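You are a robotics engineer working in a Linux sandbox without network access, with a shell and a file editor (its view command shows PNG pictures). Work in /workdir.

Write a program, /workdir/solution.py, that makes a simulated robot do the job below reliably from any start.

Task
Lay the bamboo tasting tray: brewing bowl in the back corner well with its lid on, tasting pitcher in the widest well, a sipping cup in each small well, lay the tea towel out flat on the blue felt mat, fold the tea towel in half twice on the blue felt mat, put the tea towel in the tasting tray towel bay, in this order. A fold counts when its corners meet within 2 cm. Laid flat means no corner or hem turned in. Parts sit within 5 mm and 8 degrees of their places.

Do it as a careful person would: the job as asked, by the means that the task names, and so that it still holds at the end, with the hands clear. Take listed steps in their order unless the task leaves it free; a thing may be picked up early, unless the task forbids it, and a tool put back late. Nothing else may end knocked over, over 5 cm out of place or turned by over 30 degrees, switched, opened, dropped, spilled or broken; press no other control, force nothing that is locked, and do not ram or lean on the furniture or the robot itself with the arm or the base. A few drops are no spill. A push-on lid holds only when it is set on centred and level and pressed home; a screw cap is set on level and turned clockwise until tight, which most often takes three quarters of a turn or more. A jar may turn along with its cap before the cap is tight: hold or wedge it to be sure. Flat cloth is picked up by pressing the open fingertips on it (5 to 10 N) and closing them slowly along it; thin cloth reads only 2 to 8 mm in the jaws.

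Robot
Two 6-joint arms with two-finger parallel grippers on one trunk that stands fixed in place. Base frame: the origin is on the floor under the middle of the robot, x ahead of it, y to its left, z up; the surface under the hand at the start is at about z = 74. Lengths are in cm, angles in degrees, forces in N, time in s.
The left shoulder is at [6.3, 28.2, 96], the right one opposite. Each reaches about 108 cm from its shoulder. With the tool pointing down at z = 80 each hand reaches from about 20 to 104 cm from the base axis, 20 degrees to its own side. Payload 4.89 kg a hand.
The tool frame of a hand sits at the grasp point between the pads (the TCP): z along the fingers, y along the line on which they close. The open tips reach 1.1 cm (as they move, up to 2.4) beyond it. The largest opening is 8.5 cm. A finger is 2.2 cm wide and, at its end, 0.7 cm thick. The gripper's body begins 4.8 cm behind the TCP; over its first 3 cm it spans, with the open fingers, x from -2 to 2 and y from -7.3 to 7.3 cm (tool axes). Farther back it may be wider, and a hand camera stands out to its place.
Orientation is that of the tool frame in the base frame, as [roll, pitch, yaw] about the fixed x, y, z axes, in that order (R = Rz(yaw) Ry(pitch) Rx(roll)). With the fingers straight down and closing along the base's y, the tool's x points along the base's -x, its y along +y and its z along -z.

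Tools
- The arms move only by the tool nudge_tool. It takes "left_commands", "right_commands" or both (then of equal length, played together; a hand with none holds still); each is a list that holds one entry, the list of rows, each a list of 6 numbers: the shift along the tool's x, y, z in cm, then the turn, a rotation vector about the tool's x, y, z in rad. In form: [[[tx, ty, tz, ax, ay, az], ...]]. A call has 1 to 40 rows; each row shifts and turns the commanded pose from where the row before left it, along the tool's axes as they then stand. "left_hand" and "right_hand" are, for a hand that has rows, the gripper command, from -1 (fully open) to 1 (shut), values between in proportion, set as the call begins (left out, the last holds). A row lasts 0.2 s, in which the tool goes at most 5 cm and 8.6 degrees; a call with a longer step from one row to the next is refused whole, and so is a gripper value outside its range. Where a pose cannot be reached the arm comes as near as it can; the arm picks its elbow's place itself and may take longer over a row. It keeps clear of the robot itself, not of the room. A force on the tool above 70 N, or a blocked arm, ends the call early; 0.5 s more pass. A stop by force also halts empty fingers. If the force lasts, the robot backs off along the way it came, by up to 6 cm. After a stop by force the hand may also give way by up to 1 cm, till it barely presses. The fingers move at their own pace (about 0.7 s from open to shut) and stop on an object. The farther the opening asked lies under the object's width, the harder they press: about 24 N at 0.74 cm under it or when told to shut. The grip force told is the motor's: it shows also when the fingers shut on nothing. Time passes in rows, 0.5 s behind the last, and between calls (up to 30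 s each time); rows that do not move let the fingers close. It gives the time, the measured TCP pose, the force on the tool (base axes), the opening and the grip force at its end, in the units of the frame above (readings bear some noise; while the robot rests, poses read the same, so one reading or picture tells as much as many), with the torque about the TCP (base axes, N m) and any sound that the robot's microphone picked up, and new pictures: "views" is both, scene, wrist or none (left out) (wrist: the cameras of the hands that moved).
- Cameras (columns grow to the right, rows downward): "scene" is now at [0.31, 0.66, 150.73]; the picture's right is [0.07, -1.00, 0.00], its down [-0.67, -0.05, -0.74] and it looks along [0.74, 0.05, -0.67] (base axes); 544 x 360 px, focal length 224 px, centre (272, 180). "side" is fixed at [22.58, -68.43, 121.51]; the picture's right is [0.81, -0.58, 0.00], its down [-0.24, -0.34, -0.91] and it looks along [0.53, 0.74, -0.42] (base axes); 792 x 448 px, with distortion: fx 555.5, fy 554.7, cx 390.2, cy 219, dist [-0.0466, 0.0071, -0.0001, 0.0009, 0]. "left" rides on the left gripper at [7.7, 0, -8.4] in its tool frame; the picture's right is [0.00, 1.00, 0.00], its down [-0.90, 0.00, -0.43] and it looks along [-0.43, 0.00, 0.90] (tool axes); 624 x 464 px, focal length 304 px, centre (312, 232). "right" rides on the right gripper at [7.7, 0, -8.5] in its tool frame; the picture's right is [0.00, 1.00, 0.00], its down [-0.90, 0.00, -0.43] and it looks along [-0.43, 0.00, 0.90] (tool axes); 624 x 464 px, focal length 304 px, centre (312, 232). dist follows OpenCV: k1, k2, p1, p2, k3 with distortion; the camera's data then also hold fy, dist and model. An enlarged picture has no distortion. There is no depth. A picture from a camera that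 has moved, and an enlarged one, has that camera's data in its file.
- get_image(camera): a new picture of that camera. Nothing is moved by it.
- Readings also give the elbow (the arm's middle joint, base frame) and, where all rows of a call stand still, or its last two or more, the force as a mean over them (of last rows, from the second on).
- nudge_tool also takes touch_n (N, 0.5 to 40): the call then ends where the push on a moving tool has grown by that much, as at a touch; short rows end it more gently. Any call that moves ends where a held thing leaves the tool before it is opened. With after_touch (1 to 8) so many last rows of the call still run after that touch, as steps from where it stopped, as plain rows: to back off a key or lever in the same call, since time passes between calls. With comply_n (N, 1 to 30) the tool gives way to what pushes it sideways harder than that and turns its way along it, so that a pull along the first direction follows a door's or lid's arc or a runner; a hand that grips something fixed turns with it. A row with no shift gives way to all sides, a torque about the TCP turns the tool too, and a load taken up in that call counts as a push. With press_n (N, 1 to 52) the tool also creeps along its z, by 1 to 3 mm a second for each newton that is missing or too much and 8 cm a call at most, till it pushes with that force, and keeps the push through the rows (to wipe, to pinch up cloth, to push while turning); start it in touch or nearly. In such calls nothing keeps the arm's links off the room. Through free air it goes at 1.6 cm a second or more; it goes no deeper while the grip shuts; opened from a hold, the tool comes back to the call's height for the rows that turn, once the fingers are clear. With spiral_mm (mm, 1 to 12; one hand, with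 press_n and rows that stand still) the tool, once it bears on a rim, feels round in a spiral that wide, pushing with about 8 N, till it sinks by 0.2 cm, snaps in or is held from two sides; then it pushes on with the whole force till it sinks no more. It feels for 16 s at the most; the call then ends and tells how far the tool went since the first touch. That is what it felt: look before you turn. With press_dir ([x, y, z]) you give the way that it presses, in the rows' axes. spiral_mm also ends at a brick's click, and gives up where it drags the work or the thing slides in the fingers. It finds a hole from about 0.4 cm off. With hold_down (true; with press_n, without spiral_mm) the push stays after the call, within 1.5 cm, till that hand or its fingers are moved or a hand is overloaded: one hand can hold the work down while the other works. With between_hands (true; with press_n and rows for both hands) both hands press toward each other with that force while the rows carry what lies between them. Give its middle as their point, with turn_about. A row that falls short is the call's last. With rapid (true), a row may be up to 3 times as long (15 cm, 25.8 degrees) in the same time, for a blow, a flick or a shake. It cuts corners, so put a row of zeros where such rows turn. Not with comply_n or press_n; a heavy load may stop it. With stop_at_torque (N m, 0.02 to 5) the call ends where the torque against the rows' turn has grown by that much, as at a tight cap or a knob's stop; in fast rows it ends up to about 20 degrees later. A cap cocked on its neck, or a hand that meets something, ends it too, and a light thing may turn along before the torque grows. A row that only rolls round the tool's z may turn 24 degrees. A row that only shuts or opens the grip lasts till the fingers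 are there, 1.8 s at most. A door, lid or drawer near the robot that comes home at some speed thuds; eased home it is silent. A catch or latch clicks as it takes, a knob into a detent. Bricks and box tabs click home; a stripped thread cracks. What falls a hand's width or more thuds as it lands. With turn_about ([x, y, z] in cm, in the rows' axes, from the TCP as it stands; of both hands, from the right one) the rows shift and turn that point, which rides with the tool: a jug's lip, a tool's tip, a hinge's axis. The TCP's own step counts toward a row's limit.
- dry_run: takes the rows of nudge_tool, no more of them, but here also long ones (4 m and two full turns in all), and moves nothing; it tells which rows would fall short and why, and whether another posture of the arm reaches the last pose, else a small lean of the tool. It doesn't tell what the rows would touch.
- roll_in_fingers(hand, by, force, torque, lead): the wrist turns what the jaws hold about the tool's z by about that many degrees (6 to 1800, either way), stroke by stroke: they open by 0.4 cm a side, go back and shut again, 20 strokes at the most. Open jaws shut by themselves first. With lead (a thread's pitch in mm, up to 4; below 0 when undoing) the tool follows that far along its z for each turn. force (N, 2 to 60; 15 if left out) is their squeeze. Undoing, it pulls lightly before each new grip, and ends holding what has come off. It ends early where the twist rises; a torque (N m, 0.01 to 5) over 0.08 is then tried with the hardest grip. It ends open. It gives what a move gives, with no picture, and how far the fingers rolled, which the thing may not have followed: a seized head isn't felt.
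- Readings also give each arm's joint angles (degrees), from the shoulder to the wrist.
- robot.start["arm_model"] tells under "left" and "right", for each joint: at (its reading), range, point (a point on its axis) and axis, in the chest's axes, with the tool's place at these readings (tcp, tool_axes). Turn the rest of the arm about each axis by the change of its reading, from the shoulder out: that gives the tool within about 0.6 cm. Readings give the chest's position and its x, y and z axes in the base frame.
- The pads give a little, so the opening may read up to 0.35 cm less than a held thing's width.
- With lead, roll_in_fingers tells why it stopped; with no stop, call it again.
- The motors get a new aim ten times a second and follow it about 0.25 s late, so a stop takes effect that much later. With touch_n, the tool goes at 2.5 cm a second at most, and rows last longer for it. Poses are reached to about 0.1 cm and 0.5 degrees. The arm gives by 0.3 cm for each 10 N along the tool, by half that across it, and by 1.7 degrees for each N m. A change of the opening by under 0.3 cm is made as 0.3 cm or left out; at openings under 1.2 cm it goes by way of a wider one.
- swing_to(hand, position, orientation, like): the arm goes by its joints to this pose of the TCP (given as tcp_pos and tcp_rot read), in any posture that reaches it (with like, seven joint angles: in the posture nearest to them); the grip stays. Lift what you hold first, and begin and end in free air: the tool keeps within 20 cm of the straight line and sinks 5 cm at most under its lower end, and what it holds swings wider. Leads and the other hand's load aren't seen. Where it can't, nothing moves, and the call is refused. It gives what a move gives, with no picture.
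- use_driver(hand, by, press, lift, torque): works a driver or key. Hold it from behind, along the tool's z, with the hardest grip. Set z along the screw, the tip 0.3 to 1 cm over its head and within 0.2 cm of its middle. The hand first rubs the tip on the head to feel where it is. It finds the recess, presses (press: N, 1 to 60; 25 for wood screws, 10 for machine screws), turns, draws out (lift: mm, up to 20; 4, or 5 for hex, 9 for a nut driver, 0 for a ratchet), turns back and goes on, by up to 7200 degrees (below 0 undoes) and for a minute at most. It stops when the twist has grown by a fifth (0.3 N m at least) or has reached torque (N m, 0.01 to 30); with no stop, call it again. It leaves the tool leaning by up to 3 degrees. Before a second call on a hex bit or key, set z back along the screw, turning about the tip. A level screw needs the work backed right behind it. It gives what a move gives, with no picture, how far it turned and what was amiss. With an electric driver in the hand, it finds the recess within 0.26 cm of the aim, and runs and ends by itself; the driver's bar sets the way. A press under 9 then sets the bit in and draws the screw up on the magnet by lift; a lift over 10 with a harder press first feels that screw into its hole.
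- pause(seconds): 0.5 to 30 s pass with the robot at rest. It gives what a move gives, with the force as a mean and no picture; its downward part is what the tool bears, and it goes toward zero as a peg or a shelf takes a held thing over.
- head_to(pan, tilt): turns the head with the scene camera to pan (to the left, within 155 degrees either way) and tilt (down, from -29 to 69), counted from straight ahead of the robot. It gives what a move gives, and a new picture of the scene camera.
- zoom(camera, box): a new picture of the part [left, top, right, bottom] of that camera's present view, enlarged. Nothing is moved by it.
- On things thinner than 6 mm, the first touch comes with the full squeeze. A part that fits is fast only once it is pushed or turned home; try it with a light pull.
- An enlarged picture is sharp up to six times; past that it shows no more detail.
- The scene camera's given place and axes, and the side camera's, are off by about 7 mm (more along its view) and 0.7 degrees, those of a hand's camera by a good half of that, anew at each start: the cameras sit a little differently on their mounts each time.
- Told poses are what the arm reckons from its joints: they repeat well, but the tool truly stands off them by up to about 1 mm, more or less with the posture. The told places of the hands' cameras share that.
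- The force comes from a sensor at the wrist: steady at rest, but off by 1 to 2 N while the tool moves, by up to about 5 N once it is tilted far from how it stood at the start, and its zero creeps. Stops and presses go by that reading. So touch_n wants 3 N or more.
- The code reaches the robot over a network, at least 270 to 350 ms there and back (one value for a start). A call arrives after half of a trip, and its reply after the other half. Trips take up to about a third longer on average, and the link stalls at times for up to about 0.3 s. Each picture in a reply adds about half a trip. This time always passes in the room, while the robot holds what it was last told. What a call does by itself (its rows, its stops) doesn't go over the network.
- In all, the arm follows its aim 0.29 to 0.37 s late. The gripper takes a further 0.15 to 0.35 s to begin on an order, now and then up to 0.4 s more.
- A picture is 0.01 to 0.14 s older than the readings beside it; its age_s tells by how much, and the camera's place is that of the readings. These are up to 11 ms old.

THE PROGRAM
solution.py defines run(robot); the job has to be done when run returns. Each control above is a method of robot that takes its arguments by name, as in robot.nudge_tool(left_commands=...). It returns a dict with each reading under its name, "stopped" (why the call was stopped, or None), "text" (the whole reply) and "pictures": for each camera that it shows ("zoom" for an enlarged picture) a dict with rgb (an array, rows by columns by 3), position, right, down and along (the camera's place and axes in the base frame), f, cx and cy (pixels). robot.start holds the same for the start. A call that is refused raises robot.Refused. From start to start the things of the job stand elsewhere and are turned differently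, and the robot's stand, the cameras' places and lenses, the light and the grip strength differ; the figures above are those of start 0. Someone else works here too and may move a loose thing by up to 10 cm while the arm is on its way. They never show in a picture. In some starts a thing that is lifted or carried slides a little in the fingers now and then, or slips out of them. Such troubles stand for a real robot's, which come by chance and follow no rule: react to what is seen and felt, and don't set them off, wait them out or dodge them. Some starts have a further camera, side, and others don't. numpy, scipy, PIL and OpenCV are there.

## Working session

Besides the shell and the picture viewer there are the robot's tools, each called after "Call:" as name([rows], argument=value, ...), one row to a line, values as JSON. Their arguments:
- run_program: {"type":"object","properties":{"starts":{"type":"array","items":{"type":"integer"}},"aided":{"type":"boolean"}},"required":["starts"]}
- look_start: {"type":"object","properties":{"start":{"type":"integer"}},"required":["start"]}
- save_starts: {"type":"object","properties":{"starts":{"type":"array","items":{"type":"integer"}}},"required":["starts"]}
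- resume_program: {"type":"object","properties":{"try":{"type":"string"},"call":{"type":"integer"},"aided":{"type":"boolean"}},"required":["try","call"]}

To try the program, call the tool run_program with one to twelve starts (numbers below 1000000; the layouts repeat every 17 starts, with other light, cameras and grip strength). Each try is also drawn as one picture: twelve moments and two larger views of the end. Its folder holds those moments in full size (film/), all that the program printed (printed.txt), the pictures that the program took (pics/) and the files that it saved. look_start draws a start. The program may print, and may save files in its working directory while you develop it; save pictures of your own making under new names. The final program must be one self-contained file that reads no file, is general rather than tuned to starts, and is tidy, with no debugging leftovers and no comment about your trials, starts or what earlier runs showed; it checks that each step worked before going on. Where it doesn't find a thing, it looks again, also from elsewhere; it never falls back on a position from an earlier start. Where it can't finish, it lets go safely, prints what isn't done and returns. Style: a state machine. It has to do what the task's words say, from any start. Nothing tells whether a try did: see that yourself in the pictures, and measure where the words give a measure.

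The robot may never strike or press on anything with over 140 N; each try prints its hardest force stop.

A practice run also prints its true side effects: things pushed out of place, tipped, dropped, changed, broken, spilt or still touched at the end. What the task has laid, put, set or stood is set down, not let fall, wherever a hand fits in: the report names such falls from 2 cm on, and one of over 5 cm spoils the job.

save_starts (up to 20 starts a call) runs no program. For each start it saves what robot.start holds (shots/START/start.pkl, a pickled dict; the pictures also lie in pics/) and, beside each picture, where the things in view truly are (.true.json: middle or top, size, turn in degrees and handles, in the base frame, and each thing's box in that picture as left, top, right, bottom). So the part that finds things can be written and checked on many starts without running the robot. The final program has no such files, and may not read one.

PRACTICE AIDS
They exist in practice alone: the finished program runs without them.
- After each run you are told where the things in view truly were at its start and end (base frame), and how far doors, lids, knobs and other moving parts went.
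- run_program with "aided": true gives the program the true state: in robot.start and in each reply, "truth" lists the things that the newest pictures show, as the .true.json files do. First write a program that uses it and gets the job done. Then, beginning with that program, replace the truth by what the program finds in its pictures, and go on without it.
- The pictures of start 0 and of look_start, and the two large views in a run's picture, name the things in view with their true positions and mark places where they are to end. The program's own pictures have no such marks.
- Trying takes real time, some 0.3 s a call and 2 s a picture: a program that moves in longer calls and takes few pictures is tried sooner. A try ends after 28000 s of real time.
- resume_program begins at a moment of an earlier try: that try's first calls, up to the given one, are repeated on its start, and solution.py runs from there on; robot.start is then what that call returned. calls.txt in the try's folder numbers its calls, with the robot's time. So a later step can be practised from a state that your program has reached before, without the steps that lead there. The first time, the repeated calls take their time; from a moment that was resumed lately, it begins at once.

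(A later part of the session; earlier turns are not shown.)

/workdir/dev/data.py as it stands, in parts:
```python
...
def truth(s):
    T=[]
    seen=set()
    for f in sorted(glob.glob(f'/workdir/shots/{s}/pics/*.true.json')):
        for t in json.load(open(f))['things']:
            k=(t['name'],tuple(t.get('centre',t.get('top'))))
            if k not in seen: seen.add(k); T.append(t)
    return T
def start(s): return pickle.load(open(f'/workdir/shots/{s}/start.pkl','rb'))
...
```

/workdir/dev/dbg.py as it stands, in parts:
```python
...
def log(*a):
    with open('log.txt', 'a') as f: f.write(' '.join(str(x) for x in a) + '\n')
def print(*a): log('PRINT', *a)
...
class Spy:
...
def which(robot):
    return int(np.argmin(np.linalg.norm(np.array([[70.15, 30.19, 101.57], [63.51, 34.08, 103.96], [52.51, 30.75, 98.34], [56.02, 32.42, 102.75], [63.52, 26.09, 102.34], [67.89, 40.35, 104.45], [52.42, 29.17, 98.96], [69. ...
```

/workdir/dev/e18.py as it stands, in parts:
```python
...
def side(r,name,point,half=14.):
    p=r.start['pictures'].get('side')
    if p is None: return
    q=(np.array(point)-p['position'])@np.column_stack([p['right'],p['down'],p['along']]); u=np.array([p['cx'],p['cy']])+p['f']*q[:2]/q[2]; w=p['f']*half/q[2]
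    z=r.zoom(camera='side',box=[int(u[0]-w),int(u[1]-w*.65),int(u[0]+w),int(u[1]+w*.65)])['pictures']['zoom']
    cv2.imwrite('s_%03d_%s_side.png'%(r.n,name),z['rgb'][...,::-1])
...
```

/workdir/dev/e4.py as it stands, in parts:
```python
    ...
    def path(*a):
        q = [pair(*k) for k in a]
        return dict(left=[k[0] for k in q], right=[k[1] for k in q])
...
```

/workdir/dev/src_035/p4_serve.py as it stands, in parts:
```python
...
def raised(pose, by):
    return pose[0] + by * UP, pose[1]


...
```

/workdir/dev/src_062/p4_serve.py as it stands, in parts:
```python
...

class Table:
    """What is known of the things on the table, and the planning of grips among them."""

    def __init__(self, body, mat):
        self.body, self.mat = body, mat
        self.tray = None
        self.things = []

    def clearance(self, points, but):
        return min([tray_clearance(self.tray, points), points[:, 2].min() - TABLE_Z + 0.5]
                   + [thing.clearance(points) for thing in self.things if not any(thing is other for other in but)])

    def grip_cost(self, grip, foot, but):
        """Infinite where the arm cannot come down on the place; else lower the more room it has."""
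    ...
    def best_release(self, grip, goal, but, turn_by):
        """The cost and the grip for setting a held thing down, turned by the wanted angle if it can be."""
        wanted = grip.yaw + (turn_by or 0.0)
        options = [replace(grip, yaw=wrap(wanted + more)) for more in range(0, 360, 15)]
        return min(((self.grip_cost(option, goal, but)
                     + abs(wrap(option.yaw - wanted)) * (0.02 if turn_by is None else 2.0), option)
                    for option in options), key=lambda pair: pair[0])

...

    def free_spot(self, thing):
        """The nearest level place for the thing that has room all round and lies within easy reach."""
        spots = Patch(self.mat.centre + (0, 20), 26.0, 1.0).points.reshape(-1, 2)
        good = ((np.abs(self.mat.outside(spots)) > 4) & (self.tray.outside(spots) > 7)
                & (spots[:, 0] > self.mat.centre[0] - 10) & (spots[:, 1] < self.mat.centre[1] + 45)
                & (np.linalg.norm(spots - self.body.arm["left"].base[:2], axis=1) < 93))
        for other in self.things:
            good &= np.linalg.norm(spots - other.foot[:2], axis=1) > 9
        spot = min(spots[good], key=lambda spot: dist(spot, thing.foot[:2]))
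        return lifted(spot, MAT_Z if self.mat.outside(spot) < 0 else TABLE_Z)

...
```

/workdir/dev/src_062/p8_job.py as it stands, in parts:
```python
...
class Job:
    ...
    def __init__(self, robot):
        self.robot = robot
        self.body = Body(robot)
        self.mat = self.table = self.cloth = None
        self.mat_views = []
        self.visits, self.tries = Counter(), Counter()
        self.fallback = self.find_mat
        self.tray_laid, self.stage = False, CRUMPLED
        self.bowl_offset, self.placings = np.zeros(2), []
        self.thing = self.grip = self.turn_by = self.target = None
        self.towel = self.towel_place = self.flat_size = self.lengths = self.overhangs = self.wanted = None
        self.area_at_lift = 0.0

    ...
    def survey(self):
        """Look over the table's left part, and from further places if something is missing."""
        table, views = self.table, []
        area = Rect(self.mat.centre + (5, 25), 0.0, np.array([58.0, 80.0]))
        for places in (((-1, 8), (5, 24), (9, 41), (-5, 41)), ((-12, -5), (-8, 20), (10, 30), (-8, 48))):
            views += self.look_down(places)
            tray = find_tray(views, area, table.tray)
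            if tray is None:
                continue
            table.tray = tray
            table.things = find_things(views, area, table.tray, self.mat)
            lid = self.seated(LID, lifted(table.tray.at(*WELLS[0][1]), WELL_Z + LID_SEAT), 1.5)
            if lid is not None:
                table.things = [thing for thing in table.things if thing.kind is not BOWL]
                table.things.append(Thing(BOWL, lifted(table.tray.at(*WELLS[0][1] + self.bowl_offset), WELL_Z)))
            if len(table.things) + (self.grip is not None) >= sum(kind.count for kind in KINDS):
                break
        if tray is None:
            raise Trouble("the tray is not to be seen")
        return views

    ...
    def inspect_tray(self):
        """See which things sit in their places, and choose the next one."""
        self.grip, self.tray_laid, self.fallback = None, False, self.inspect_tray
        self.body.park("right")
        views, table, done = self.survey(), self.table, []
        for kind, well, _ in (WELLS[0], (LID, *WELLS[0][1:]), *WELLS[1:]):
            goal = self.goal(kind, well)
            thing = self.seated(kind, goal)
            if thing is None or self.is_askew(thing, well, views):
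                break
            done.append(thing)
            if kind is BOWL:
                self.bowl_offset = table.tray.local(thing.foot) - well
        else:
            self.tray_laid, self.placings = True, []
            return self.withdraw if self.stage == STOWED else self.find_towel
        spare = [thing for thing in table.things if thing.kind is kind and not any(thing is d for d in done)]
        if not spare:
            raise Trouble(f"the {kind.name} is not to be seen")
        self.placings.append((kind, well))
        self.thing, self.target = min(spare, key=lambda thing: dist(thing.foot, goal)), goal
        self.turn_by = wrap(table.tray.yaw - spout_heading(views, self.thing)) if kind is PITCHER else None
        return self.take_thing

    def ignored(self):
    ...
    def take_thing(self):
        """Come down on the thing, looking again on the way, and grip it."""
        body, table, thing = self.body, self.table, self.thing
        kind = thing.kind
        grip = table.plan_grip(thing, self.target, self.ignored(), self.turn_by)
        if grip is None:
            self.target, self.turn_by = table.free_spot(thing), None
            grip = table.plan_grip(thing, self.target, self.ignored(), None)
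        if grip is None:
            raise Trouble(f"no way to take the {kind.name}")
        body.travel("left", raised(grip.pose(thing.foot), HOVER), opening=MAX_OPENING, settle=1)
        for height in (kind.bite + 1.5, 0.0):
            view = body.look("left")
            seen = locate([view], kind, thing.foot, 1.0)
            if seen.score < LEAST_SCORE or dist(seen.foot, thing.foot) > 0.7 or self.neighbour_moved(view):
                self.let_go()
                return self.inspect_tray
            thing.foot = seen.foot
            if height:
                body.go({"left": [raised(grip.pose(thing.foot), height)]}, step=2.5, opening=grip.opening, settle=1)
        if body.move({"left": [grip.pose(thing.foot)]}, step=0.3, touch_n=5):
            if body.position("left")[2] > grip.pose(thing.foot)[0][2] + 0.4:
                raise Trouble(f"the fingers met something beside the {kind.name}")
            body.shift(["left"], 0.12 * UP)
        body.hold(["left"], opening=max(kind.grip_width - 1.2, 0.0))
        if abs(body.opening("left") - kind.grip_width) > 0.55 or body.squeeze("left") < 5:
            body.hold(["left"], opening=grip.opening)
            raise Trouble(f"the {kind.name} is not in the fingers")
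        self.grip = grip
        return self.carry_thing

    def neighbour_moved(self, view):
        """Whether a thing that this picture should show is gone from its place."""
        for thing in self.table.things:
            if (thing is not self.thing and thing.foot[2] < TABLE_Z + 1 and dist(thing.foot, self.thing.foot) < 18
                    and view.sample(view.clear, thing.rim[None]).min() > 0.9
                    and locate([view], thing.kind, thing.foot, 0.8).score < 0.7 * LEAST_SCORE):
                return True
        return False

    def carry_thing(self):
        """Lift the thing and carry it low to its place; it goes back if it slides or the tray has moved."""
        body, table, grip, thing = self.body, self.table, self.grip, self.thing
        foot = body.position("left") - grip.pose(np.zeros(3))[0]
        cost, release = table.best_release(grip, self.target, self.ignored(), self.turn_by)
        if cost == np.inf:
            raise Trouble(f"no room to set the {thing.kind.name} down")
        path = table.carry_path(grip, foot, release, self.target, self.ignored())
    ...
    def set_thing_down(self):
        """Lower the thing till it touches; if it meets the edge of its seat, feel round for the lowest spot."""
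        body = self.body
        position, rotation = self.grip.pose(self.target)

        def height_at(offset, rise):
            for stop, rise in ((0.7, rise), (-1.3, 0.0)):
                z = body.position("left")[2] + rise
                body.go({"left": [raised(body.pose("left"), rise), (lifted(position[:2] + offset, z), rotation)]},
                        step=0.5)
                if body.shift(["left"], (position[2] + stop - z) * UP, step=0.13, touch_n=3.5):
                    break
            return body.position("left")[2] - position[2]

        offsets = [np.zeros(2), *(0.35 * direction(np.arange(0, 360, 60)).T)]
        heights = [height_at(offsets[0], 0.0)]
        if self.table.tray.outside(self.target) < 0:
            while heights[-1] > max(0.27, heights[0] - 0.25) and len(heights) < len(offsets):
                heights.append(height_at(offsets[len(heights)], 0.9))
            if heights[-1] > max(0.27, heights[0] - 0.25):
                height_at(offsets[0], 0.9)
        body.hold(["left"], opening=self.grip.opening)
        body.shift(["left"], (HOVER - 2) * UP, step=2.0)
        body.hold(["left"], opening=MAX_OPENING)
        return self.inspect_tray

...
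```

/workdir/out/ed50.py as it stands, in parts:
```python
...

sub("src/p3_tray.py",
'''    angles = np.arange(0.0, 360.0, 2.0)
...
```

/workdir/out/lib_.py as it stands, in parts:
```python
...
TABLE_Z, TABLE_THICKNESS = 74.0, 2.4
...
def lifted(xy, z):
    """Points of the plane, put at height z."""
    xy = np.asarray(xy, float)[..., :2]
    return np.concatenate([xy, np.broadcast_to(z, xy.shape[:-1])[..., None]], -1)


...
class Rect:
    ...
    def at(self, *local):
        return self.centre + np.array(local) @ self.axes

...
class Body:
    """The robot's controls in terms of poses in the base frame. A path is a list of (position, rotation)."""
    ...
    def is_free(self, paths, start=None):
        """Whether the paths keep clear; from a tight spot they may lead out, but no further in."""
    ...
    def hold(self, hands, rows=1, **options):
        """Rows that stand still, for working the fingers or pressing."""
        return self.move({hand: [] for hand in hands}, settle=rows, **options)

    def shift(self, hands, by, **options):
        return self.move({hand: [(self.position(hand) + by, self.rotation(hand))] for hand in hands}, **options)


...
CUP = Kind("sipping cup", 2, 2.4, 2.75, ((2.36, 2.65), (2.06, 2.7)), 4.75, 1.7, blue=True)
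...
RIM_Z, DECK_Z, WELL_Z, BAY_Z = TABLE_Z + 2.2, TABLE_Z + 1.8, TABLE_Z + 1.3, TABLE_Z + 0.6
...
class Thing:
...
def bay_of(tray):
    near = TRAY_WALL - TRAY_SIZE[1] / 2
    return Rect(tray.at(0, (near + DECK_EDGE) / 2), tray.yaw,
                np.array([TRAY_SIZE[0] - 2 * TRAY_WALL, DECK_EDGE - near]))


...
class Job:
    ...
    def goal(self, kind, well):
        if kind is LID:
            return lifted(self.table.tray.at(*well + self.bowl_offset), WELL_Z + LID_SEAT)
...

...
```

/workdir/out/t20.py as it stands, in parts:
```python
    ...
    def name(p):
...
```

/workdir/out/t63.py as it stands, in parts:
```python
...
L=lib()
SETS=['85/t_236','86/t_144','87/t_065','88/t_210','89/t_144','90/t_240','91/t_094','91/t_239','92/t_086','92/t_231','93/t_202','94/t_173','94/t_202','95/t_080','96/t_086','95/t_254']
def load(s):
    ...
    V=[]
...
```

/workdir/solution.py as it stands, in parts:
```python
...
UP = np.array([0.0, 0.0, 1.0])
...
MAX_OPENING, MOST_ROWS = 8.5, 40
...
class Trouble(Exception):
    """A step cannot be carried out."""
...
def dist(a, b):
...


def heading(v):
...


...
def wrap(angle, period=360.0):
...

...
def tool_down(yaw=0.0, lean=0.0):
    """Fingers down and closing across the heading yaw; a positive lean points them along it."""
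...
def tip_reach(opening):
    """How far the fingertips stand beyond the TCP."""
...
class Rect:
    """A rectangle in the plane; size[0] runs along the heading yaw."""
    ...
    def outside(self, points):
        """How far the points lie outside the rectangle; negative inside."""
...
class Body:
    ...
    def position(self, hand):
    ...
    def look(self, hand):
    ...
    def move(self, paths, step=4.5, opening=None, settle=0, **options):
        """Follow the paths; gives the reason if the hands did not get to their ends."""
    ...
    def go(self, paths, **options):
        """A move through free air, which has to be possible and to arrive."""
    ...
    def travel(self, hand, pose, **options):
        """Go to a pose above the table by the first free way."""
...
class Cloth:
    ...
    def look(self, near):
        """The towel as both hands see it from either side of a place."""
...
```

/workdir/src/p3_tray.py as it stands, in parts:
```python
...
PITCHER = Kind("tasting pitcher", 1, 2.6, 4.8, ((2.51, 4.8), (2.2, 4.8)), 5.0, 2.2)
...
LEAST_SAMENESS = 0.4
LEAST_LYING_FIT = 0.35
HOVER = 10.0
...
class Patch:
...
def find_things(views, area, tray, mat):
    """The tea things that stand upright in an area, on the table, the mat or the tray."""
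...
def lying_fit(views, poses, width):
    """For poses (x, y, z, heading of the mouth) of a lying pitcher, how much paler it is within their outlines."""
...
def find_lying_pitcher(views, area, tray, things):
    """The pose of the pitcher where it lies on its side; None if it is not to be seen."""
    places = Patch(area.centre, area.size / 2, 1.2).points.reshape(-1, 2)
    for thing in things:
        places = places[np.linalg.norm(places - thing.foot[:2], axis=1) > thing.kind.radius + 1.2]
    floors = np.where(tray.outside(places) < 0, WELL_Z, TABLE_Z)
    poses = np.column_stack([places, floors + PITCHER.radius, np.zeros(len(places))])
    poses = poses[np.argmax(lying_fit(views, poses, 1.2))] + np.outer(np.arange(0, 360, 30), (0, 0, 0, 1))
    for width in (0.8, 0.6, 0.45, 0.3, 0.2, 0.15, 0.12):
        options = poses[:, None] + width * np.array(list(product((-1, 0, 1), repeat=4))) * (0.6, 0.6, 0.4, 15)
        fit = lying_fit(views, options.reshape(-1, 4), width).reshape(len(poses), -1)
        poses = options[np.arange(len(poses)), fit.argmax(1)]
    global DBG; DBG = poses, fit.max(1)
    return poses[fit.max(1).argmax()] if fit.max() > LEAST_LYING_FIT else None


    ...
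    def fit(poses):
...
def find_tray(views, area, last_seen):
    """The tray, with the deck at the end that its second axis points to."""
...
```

```bash
cd /workdir && python - <<'EOF'
p='src/p3_tray.py'; s=open(p).read()
s=s.replace("(0.8, 0.6, 0.45, 0.3, 0.2, 0.15, 0.12)","(0.8, 0.6, 0.45, 0.3, 0.2, 0.2)").replace("LEAST_LYING_FIT = 0.35","LEAST_LYING_FIT = 0.52")
open(p,'w').write(s)
EOF
OMP_NUM_THREADS=1 python out/t64.py | cut -c1-75
python - <<'EOF'
p='/workdir/src/p3_tray.py'; s=open(p).read()
s=s.replace("    global DBG; DBG = poses, fit.max(1)\n","")
open(p,'w').write(s)
p='/workdir/src/p4_serve.py'; s=open(p).read()
s=s.replace('''class Table:''','''class WaistGrip(Grip):
    """A grip across the pitcher's middle, which holds it whether it lies or stands."""

    def pose(self, middle):
        rotation = tool_down(self.yaw, self.lean)
        return middle + (1.0 - tip_reach(self.kind.grip_width)) * rotation[:, 2], rotation


class Table:''')
s=s.replace('''    def free_spot(self, thing):
        """The nearest level place for the thing that has room all round and lies within easy reach."""''','''    def plan_righting(self, middle, mouth, goal):
        """The grips for taking the lying pitcher and for setting it down at the goal; None if there are none.

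        It is stood up if the fingers can come at it from its mouth's side; else it is laid with that side to the arm.
        """
        plans = []
        for half, lean in product((0, 180), range(-55, 56, 5)):
            grip = WaistGrip(PITCHER, wrap(mouth + half), lean)
            cost = self.grip_cost(grip, middle, [])
            if cost == np.inf:
                continue
            righted = replace(grip, lean=lean + 90 - half)
            if abs(righted.lean) <= 55:
                more, release = self.best_release(righted, goal, [], None)
            else:
                more, release = self.best_release(grip, goal, [], heading(self.body.arm["left"].base - goal) - mouth)
                more += 200 + abs(lean)
            plans.append((cost + more, grip, release))
        cost, *grips = min(plans, key=lambda plan: plan[0], default=[np.inf])
        return grips if cost < np.inf else None

    def free_spot(self, near):
        """The level place nearest to a point that has room all round and lies within easy reach."""''')
s=s.replace("dist(spot, thing.foot[:2]))","dist(spot, near[:2]))")
open(p,'w').write(s)

p='/workdir/src/p8_job.py'; s=open(p).read()
s=s.replace("table.free_spot(thing), None","table.free_spot(thing.foot), None")
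s=s.replace('''        table, views = self.table, []
        area = Rect(self.mat.centre + (5, 25), 0.0, np.array([58.0, 80.0]))
''','''        table, views = self.table, []
''')
s=s.replace("find_tray(views, area, table.tray)","find_tray(views, table.area, table.tray)").replace("find_things(views, area, table.tray, self.mat)","find_things(views, table.area, table.tray, self.mat)")
s=s.replace('''        if not spare:
            raise Trouble(f"the {kind.name} is not to be seen")
        self.placings.append((kind, well))
''','''        if not spare:
            self.lying = find_lying_pitcher(views, table.area, table.tray, table.things) if kind is PITCHER else None
            if self.lying is None:
                raise Trouble(f"the {kind.name} is not to be seen")
            return self.right_pitcher
        self.placing = kind, well
''')
s=s.replace("self.thing = self.grip = self.turn_by = self.target = None","self.thing = self.grip = self.turn_by = self.target = self.placing = self.lying = None")
s=s.replace('''        if body.move({"left": [grip.pose(thing.foot)]}, step=0.3, touch_n=5):
            if body.position("left")[2] > grip.pose(thing.foot)[0][2] + 0.4:
                raise Trouble(f"the fingers met something beside the {kind.name}")
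''','''        self.close_on(grip, thing.foot)
        self.grip = grip
        return self.carry_thing

    def close_on(self, grip, place):
        """Lower the open fingers round a thing and shut them on it."""
        body, kind = self.body, grip.kind
        if body.move({"left": [grip.pose(place)]}, step=0.3, touch_n=5):
            if body.position("left")[2] > grip.pose(place)[0][2] + 0.4:
                raise Trouble(f"the fingers met something beside the {kind.name}")
''')
s=s.replace('''            raise Trouble(f"the {kind.name} is not in the fingers")
        self.grip = grip
        return self.carry_thing
''','''            raise Trouble(f"the {kind.name} is not in the fingers")

    def right_pitcher(self):
        """Take the pitcher that has fallen on its side to the mat, turning it upright on the way if that can be."""
        body, table, middle, mouth = self.body, self.table, self.lying[:3], self.lying[3]
        print("The pitcher lies on its side.")
        self.target = table.free_spot(self.mat.centre + (-4, 8)) + PITCHER.radius * UP
        grips = table.plan_righting(middle, mouth, self.target)
        if grips is None:
            raise Trouble("no way to take the pitcher")
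        grip, self.grip = grips
        body.travel("left", raised(grip.pose(middle), HOVER), opening=MAX_OPENING, settle=1)
        body.go({"left": [raised(grip.pose(middle), 4.5)]}, step=2.5, opening=grip.opening, settle=1)
        if lying_fit([body.look("left")], self.lying[None], 0.6)[0] < LEAST_LYING_FIT / 2:
            raise Trouble("the pitcher is no longer where it was")
        self.close_on(grip, middle)
        body.go({"left": [raised(grip.pose(middle), 6.0)]}, step=1.2)
        body.travel("left", raised(self.grip.pose(self.target), 6.0), step=2.5)
        return self.set_thing_down
''')
s=s.replace('''        if self.table.tray.outside(self.target) < 0:
            while''','''        if self.table.tray.outside(self.target) < 0:
            self.placings.append(self.placing)
            while''')
open(p,'w').write(s)
p='/workdir/src/p4_serve.py'; s=open(p).read()
s=s.replace('''        self.body, self.mat = body, mat
        self.tray = None''','''        self.body, self.mat = body, mat
        self.area = Rect(mat.centre + (5, 25), 0.0, np.array([58.0, 80.0]))
        self.tray = None''')
open(p,'w').write(s)
EOF
python tools/build.py; awk 'length>120' solution.py; cat dev/h.py | head -80; cat tools/exp.sh; cat dev/x50.py
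```

```text
85/t_236 [-0.1  0.   0.1] 359 -89.0 0.79 [0.75 0.59 0.59] [0.83, 0.76, 0.88
86/t_144 [ 0.  0. -0.] 224 -45.0 0.88 [0.84 0.7  0.72] [0.79, 0.9, 0.95]  6
87/t_065 [ 0.  -0.   0.2] 137 -133.0 0.89 [0.86 0.77 0.81] [0.97, 0.96, 0.9
88/t_210 [-0.2 -0.1  0.3] 254 161.0 0.82 [0.75 0.66 0.59] [0.93, 0.91, 0.96
89/t_144 [ 0.1 -0.1  0.1] 272 2.0 0.92 [0.83 0.77 0.7 ] [0.86, 0.94, 0.99] 
90/t_240 [ 0.  -0.2  0.1] 242 152.0 0.88 [0.86 0.66 0.66] [0.34, 0.93, 0.88
91/t_094 [-0.  -0.   0.1] 249 -23.0 0.86 [0.79 0.56 0.55] [0.14, 0.88, 0.92
91/t_239 [ 0. -0. -0.] 272 -176.0 0.81 [0.73 0.59 0.59] [0.83, 0.9, 0.85]  
92/t_086 [ 0.1 -0.1  0.3] 106 16.0 0.81 [0.75 0.68 0.66] [0.92, 0.82, 0.97]
92/t_231 [ 0.  -0.1  0.1] 88 177.0 0.83 [0.76 0.61 0.7 ] [0.92, 0.94, 0.96]
93/t_202 [-0.3 -0.2  0.1] 2 -86.0 0.89 [0.88 0.69 0.67] [0.92, 0.94, 0.96] 
94/t_173 [-0.2  0.1  0.2] 12 105.0 0.81 [0.73 0.7  0.66] [0.87, 0.92, 0.91]
94/t_202 [-0.1 -0.2  0.4] 22 110.0 0.81 [0.75 0.64 0.68] [0.94, 0.9, 0.95] 
95/t_080 [ 0.  -0.1  0.3] 129 28.0 0.85 [0.76 0.77 0.79] [0.88, 0.99, 0.86]
96/t_086 [-0.2 -0.3  0.3] 104 14.0 0.65 [0.58 0.57 0.55] [0.72, 0.48, 0.89]
95/t_254 [-0.1 -0.1  0.3] 129 18.0 0.84 [0.78 0.72 0.79] [0.82, 0.96, 0.87]
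062_start173 [-0.2 -0.3  0.1] 368 0 0.88 [0.76 0.67 0.61] [0.95, 0.9, 0.92]
062_start173 [75.7 14.1 75.6] 100 0 0.37 [0.35 0.28 0.29] [0.0, 0.11, 0.36]
062_start176 [59.5 25.6 76.5] 174 0 0.41 [0.39 0.32 0.34] [0.0, 0.33, 0.23]
from itertools import combinations

# ---- harness
import traceback
R_={}
def own(): r=R_['r']; return np.array(r.tw['own_corners']) if r.tw else np.zeros((4,3))
def gaps():
    O=own(); return {f'{a}{b}':round(dist(O[a],O[b]),1) for a,b in combinations(range(4),2) if dist(O[a],O[b])<(9 if R_['j'].visits['fold_again']==0 else 99)}
_ti=Towel.__init__
def _ti2(s,views,near,z=CLOTH_Z): s.views=views; _ti(s,views,near,z)
Towel.__init__=_ti2
def snap(t,name,marks=()):
    r=R_['r']; P=Patch(t.centre,(20,22),0.1); ims=[P.seen(v,v.rgb,MAT_Z) for v in t.views]; cl=[P.seen(v,v.clear,MAT_Z)[...,None] for v in t.views]
    im=np.clip(255*sum(i*k for i,k in zip(ims,cl))/np.maximum(sum(cl),1e-3),0,255).astype(np.uint8)[::-1,::-1,::-1].copy()
    def px(p): q=(np.asarray(p)[:2]-P.low)/P.step; return int(im.shape[1]-1-q[1]),int(im.shape[0]-1-q[0])
    for p in own(): cv2.circle(im,px(p),4,(0,255,255),1)
    for p in t.outline[::3]: im[min(max(px(p)[1],0),im.shape[0]-1),min(max(px(p)[0],0),im.shape[1]-1)]=255
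    if r.tw: cv2.putText(im,'%d%% z%.1f g%.1f'%(100*r.tw['lies_open'],r.tw['top_z'],max(gaps().values(),default=0)),(5,im.shape[0]-8),0,.7,(0,255,255),2)
    cv2.imwrite('v_%03d_%s.png'%(r.n,name),im)
    pickle.dump(dict(views=[(np.clip(v.rgb*128,0,255).astype(np.uint8),v.position,v.axes,v.focal,v.centre,np.packbits(v.clear>.5)) for v in t.views],near=t.patch.points.mean((0,1)),tw=r.tw),open('d_%03d_%s.pkl'%(r.n,name),'wb'))
    log('LOOK',r.n,name,'area %.0f'%t.area,t.box.centre,round(t.box.yaw,1),t.box.size,'fill %.2f'%(t.area/t.box.size.prod()),t.whole,'max',max(gaps().values(),default=0),r.tw and r.tw['lies_open'],r.tw and r.tw['top_z'],gaps(),own().tolist())
def jaw(h,name):
    r=R_['r']; p=r.zoom(camera=h,box=[192,150,432,330])['pictures']['zoom']; cv2.imwrite('j_%03d_%s_%s.png'%(r.n,name,h[0]),p['rgb'][...,::-1])
def wrapm(cls,name,after):
    f=getattr(cls,name)
    def g(s,*a,**k):
        out=f(s,*a,**k); after(s,out,*a); return out
    g.__name__=name; setattr(cls,name,g)
def _clamped(s,out,t,ov,n):
    b=own().tolist(); jaw('right','clamp'); n>2 and jaw('left','clamp'); log('CLAMP',[s.body.opening(h) for h in HANDS],np.round(list(ov.values()),2),'HELD',own().tolist(),s.tips('left'),s.tips('right'))
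wrapm(Cloth,'clamp',_clamped)
def _over(s,out,t):
    if max(out.values())>0:
        j=R_['j']; L=j.lengths or dict(left=0,right=0)
        log('OVER',np.round(list(out.values()),2),'top',np.round([s.edge-t.extent(y)[0] for y in s.lanes(t).values()],2),'far',np.round([s.edge+L[h]-t.extent(y)[1] for h,y in s.lanes(t).items()],2),'true',[(round(58.5-p[0],1),round(p[2]-74,1),round(p[1])) for p in own().tolist() if p[0]<59.5])
        log('NOTE','o%.1f,%.1f'%tuple(out.values()))
wrapm(Cloth,'overhangs',_over)
wrapm(Spreading,'stretch',lambda s,o,t: log('SPAN',o,t))
wrapm(Cloth,'take',lambda s,o,t,P: log('TOOK',[(s.body.opening(h),s.body.squeeze(h)) for h in P]))
def _insp(s,out):
    snap(s.towel,getattr(out,'__name__','end'))
wrapm(Job,'inspect_towel',_insp)
SKIP_TRAY=False
class Dev(Job):
    def inspect_tray(self):
        if not SKIP_TRAY: return super().inspect_tray()
        if self.stage==STOWED: return None
        self.survey(); self.tray_laid=True; return self.find_towel
def run(robot):
    r=R_['r']=Spy(robot); R_['v']=which(robot)
    try: j=R_['j']=Dev(r); variant(R_['v'],j); j.run(); log('END',j.stage,dict(j.visits),r.last.get('time_s'))
    except Exception: log('CRASH',traceback.format_exc()[-900:])
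def variant(v,j): pass
#!/bin/bash
# exp.sh file... : all src, plus helpers and the experiment
cd /workdir; cat src/p*.py dev/dbg.py "$@" > solution.py; python3 -m py_compile solution.py && date

NEAT_OFFSETS = dict.fromkeys(KINDS, -1.0)
MOST_TRIES = 2
class TrayJob(Job):
    def is_askew(self, thing, well, views):
        if self.placings[-1:] == [(thing.kind, well)]:
            t = self.table.tray
            self.log.append('%s %s%s' % (thing.kind.name[-4:], np.round(t.local(thing.foot) - well, 2), ' sp %.0f' % wrap(spout_heading(views, thing) - t.yaw) if thing.kind is PITCHER else ''))
        return super().is_askew(thing, well, views)
    def find_towel(self):
        return None
def run(robot):
    job = TrayJob(robot); job.log = []
    job.run()
    open('log.txt', 'w').write('; '.join(job.log))
```

```bash
cd /workdir; cat > out/t65.py <<'EOF'
import sys,time; sys.path.insert(0,'/workdir/out')
from t63 import *
from multiprocessing import Pool
class R: start=start(0)
PH=dict(zip(SETS,[359,224,137,254,272,242,249,272,106,88,2,12,22,129,104,129]))
def one(s):
    if isinstance(s,str):
        V,t,tray,mat,d=load(s); c=np.array(t['centre']); ph=PH[s]
    else:
        V,t,tray,mat,d=load(SETS[0]); c=np.array(s[:3]); ph=s[3]; d['found']=[]
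    K={k.name:k for k in L.KINDS}
    b=L.Body(R); b.walls=np.array([115.2,59.7]); T=L.Table(b,mat); T.tray=tray
    T.things=[L.Thing(K[n],f,sc) for n,f,sc in d['found']]
    t0=time.time(); goal=T.free_spot(mat.centre+(-4,8))+2.6*L.UP
    g=T.plan_righting(c,ph,goal)
    if g is None: return s,c,ph,None
    free=any(b.is_free(p,{'left':L.raised(g[0].pose(c),6)}) for p in [{'left':[L.raised(g[1].pose(goal),6)]}])
    return s,c,ph,goal.round(),[(round(x.yaw),x.lean) for x in g],free,round(time.time()-t0,1)
if __name__=='__main__':
    with Pool(2) as p: Rr=p.map(one,SETS+[(97.7,27.9,76.5,a) for a in range(0,360,45)]+[(104,20,76.5,a) for a in range(0,360,45)]+[(77,2.5,76.9,a) for a in range(90,271,45)],1)
    for r in Rr: print(*r)
EOF
OMP_NUM_THREADS=1 python out/t65.py; sed -n 1,50p dev/dbg.py
```

```text
85/t_236 [89.6 32.2 76.5] 359 [77.  3. 77.] [(-1, 0), (151, 0)] True 0.8
86/t_144 [79.6 34.5 77.1] 224 [77.  3. 77.] [(-136, -40), (-136, 50)] True 2.3
87/t_065 [78.6 39.8 77.8] 137 [77.  3. 77.] [(-43, 0), (-29, 0)] True 1.5
88/t_210 [92.3 24.7 76.4] 254 [77.  3. 77.] [(-106, -55), (-91, 35)] True 2.3
89/t_144 [78.7 35.7 77.1] 272 [77.  3. 77.] [(92, 0), (-29, 0)] True 1.0
90/t_240 [76.2 35.6 77.1] 242 [77.  2. 77.] [(-118, -55), (-118, 35)] True 1.8
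91/t_094 [99.8 22.8 76.4] 249 None
91/t_239 [90.5 31.3 76.5] 272 [77.  3. 77.] [(-88, -50), (-88, 40)] True 2.0
92/t_086 [87.7 36.4 76.5] 106 None
92/t_231 [94.6 36.  76.5] 88 [77.  2. 77.] [(-92, 0), (-29, 0)] True 2.2
93/t_202 [80.2 31.8 77.1] 2 [77.  2. 77.] [(2, 0), (151, 0)] True 1.0
94/t_173 [94.4 26.1 76.5] 12 [77.  3. 77.] [(-168, 0), (-29, 0)] True 1.3
94/t_202 [90.  40.1 76.4] 22 [77.  3. 77.] [(-158, -5), (-29, -5)] True 1.3
95/t_080 [77.4 40.  78. ] 129 [77.  2. 77.] [(-51, -5), (-29, -5)] True 1.6
96/t_086 [87.1 32.7 76.8] 104 None
95/t_254 [76.5 38.4 78. ] 129 None
(97.7, 27.9, 76.5, 0) [97.7 27.9 76.5] 0 [77.  3. 77.] [(0, 5), (151, 5)] True 0.6
(97.7, 27.9, 76.5, 45) [97.7 27.9 76.5] 45 [77.  3. 77.] [(-135, -10), (-29, -10)] True 1.2
(97.7, 27.9, 76.5, 90) [97.7 27.9 76.5] 90 None
(97.7, 27.9, 76.5, 135) [97.7 27.9 76.5] 135 [77.  3. 77.] [(-45, 35), (60, -55)] False 0.9
(97.7, 27.9, 76.5, 180) [97.7 27.9 76.5] 180 [77.  3. 77.] [(0, 40), (45, -50)] True 0.6
(97.7, 27.9, 76.5, 225) [97.7 27.9 76.5] 225 [77.  3. 77.] [(-135, -55), (-135, 35)] True 1.5
(97.7, 27.9, 76.5, 270) [97.7 27.9 76.5] 270 None
(97.7, 27.9, 76.5, 315) [97.7 27.9 76.5] 315 [77.  3. 77.] [(135, -10), (-29, -10)] True 1.0
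(104, 20, 76.5, 0) [104.   20.   76.5] 0 [77.  3. 77.] [(0, 25), (-164, 25)] True 0.6
(104, 20, 76.5, 45) [104.   20.   76.5] 45 None
(104, 20, 76.5, 90) [104.   20.   76.5] 90 None
(104, 20, 76.5, 135) [104.   20.   76.5] 135 [77.  3. 77.] [(-45, 40), (45, -50)] False 0.7
(104, 20, 76.5, 180) [104.   20.   76.5] 180 [77.  3. 77.] [(0, 40), (45, -50)] False 0.6
(104, 20, 76.5, 225) [104.   20.   76.5] 225 None
(104, 20, 76.5, 270) [104.   20.   76.5] 270 None
(104, 20, 76.5, 315) [104.   20.   76.5] 315 [77.  3. 77.] [(-45, 30), (-149, 30)] True 1.0
(77, 2.5, 76.9, 90) [77.   2.5 76.9] 90 [77.  3. 77.] [(-90, 35), (-165, -55)] True 3.2
(77, 2.5, 76.9, 135) [77.   2.5 76.9] 135 [77.  3. 77.] [(-45, 40), (45, -50)] True 3.4
(77, 2.5, 76.9, 180) [77.   2.5 76.9] 180 [77.  3. 77.] [(0, 40), (45, -50)] True 2.9
(77, 2.5, 76.9, 225) [77.   2.5 76.9] 225 [77.  3. 77.] [(45, 0), (-29, 0)] True 2.7
(77, 2.5, 76.9, 270) [77.   2.5 76.9] 270 [77.  3. 77.] [(-90, -40), (-90, 50)] True 3.8


# ---- development helpers
import pickle, time, builtins, re
_T0 = time.time()
def log(*a):
    with open('log.txt', 'a') as f: f.write(' '.join(str(x) for x in a) + '\n')
def print(*a): log('PRINT', *a)
np.set_printoptions(precision=2, suppress=True, linewidth=200)
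class Spy:
    def __init__(s, robot):
        s._r = robot; s.start = robot.start; s.Refused = robot.Refused; s.n = 0; s.truth = {}; s.tw = None; s.seen = {}; s._note(robot.start)
    def _note(s, r):
        for t in r.get('truth') or []:
            s.truth[t['name']] = t
            if 'centre' in t and t['name'] != 'tea towel':
                old = s.seen.setdefault(t['name'], [])
                key = [*t['centre'], t.get('tilt', 0) / 10]
                if s.n and old and 'shirt' not in t['name'] and min(np.linalg.norm(np.array(o) - key) for o in old) > 0.25: log('      MOVED', t['name'], t['centre'], t['yaw'], t.get('tilt'))
                old.append(key)
            if t['name'] == 'tea towel':
                if s.tw is None or t['own_corners'] != s.tw['own_corners']: log('      tw', t['own_corners'], t['top_z'], t['lies_open'])
                s.tw = t
    def __getattr__(s, name):
        f = getattr(s._r, name)
        def g(**k):
            r = f(**k); s.n += 1; s.last = r
            if name == 'nudge_tool':
                hs = [h for h in ('left', 'right') if h + '_commands' in k]
                o = {a: b for a, b in k.items() if a in ('press_n', 'touch_n', 'spiral_mm')}
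                log(f"  [{s.n} t={r['time_s']} {time.time()-_T0:.0f}s n={len(k[hs[0]+'_commands'][0])} {o or ''}]", *[f"{h[0]} {r[h+'_tcp_pos']} F{r[h+'_ft_force']} w={r[h+'_grip_width']} g={r[h+'_finger_force']}" for h in hs], (r['stopped'] or '')[:90])
                for l in r['text'].split('\n'):
                    if l.split(':')[0] not in r and not l.startswith('stopped'): log('      >', l[:200])
            elif name == 'dry_run': log(f"  [{s.n} dry]", r['text'][:200])
            elif name != 'get_image': log(f"  [{s.n} {name}]")
            else: log(f"  [{s.n} pic {k['camera']}]")
            s._note(r)
            return r
        return g
def which(robot):
    return int(np.argmin(np.linalg.norm(np.array([[70.15, 30.19, 101.57], [63.51, 34.08, 103.96], [52.51, 30.75, 98.34], [56.02, 32.42, 102.75], [63.52, 26.09, 102.34], [67.89, 40.35, 104.45], [52.42, 29.17, 98.96], [69.75, 31.92, 101.77], [66.79, 31.86, 104.71], [67.82, 31.49, 98.75], [56.86, 23.07, 106.98], [53.35, 32.15, 99.97], [59.67, 20.04, 105.21], [66.89, 32.83, 103.63], [65.36, 34.39, 104.49], [56.09, 25.23, 99.61], [64.35, 37.31, 106.19]]) - robot.start['left_tcp_pos'], axis=1)))
```

```bash
cd /workdir && python - <<'EOF'
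p='/workdir/src/p4_serve.py'; s=open(p).read()
a=s.index("        plans = []\n"); b=s.index("        cost, *grips = min(plans")
s=s[:a]+'''        plans, handy = [], heading(self.body.arm["left"].base - goal)
        for spin, lean in product((0, 180, 90, 270), range(-55, 56, 5)):
            grip, by_ends = WaistGrip(PITCHER, wrap(mouth + spin), lean), spin % 180 > 0
            cost = self.grip_cost(grip, middle, [])
            if cost == np.inf:
                continue
            righted = replace(grip, lean=lean + 90 - spin)
            if abs(righted.lean) <= 55 and not by_ends:
                more, release = self.best_release(righted, goal, [], None)
            else:
                more, release = self.best_release(grip, goal, [], handy - mouth)
                more += (500 if by_ends else 200) + abs(lean)
            plans.append((cost + more, grip, release))
'''+s[b:]
open(p,'w').write(s)
EOF
OMP_NUM_THREADS=1 python out/t65.py | grep -n "None\|^91/t_094\|^92/t_086\|^96\|254\|, 90)\|270)\|, 45)\|225)" | cut -c1-140
cat > dev/x63.py <<'EOF'

import traceback
def truth_p(r):
    t = r.truth.get("tasting pitcher", {}); return t.get("centre"), t.get("yaw"), t.get("tilt")
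class TrayJob(Job):
    laid = 0
    def tip(self):
        b, T, rng = self.body, self.table, self.rng
        self.laid += 1
        middle = self.thing.foot + 2.4 * UP
        for _ in range(400):
            g = WaistGrip(PITCHER, 15 * rng.integers(-12, 12), rng.choice([-45, 45]))
            place = np.array([rng.uniform(86, 103), rng.uniform(18, 42), TABLE_Z + 3.6]) if rng.random() < .75 else lifted(bay_of(T.tray).at(rng.uniform(0, 6), rng.uniform(2, 7)), BAY_Z + 3.6)
            r = WaistGrip(PITCHER, 15 * rng.integers(-12, 12), g.lean - np.sign(g.lean) * rng.choice([65, 75, 90]))
            if T.grip_cost(g, middle, [self.thing]) < 30 and T.grip_cost(r, place, [self.thing]) < 50 and min(t.clearance(place[None] - 2 * UP) for t in T.things if t is not self.thing) > 3.5:
                break
        else:
            log("NOTE cannot tip"); return self.take_thing
        b.travel("left", raised(g.pose(middle), HOVER), opening=g.opening, settle=1)
        b.go({"left": [raised(g.pose(middle), 3)]}); self.close_on(g, middle)
        b.go({"left": [raised(g.pose(middle), 9)]}); b.travel("left", raised(r.pose(place), 7))
        b.go({"left": [r.pose(place)]}, step=2); b.hold(["left"], opening=7.5); b.shift(["left"], 10 * UP)
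        return self.inspect_tray
    def inspect_tray(self):
        out = super().inspect_tray()
        log("NOTE", out.__name__, self.thing and self.thing.kind.name[-4:], truth_p(self.robot), self.lying if out == self.right_pitcher else "")
        if out == self.take_thing and self.thing.kind is PITCHER and self.laid < 2:
            return self.tip
        if out == self.take_thing and self.thing.kind is CUP:
            return None
        return out
_pr = Table.plan_righting
def _pr2(s, *a):
    g = _pr(s, *a); log("NOTE   plan", g and [(round(x.yaw), x.lean) for x in g]); return g
Table.plan_righting = _pr2
def run(robot):
    job = TrayJob(Spy(robot)); job.rng = np.random.default_rng(which(robot))
    try: job.run()
    except Exception: log("NOTE CRASH", traceback.format_exc()[-900:])
EOF
tools/exp.sh dev/x63.py
```

```text
4:88/t_210 [92.3 24.7 76.4] 254 [77.  3. 77.] [(-106, -55), (-91, 35)] True 5.2
7:91/t_094 [99.8 22.8 76.4] 249 [77.  3. 77.] [(-21, 15), (-119, 15)] True 1.1
9:92/t_086 [87.7 36.4 76.5] 106 [77.  2. 77.] [(-164, 0), (-119, 0)] True 1.7
15:96/t_086 [87.1 32.7 76.8] 104 None
16:95/t_254 [76.5 38.4 78. ] 129 [77.  2. 77.] [(-141, 0), (-119, 0)] True 2.3
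18:(97.7, 27.9, 76.5, 45) [97.7 27.9 76.5] 45 [77.  3. 77.] [(-135, -10), (-29, -10)] True 2.0
19:(97.7, 27.9, 76.5, 90) [97.7 27.9 76.5] 90 [77.  3. 77.] [(0, 5), (61, 5)] True 0.9
22:(97.7, 27.9, 76.5, 225) [97.7 27.9 76.5] 225 [77.  3. 77.] [(-135, -55), (-135, 35)] True 3.9
23:(97.7, 27.9, 76.5, 270) [97.7 27.9 76.5] 270 [77.  3. 77.] [(0, 5), (-119, 5)] True 0.6
26:(104, 20, 76.5, 45) [104.   20.   76.5] 45 [77.  3. 77.] [(-45, 30), (61, 30)] True 0.6
27:(104, 20, 76.5, 90) [104.   20.   76.5] 90 [77.  3. 77.] [(0, 25), (61, 25)] True 0.5
30:(104, 20, 76.5, 225) [104.   20.   76.5] 225 [77.  3. 77.] [(-45, 30), (-119, 30)] True 0.6
31:(104, 20, 76.5, 270) [104.   20.   76.5] 270 [77.  3. 77.] [(0, 25), (-119, 25)] True 0.4
33:(77, 2.5, 76.9, 90) [77.   2.5 76.9] 90 [77.  3. 77.] [(-90, 35), (-165, -55)] True 4.3
36:(77, 2.5, 76.9, 225) [77.   2.5 76.9] 225 [77.  3. 77.] [(45, 0), (-29, 0)] True 7.6
37:(77, 2.5, 76.9, 270) [77.   2.5 76.9] 270 [77.  3. 77.] [(-90, -40), (-90, 50)] True 6.8
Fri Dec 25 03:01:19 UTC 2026
```

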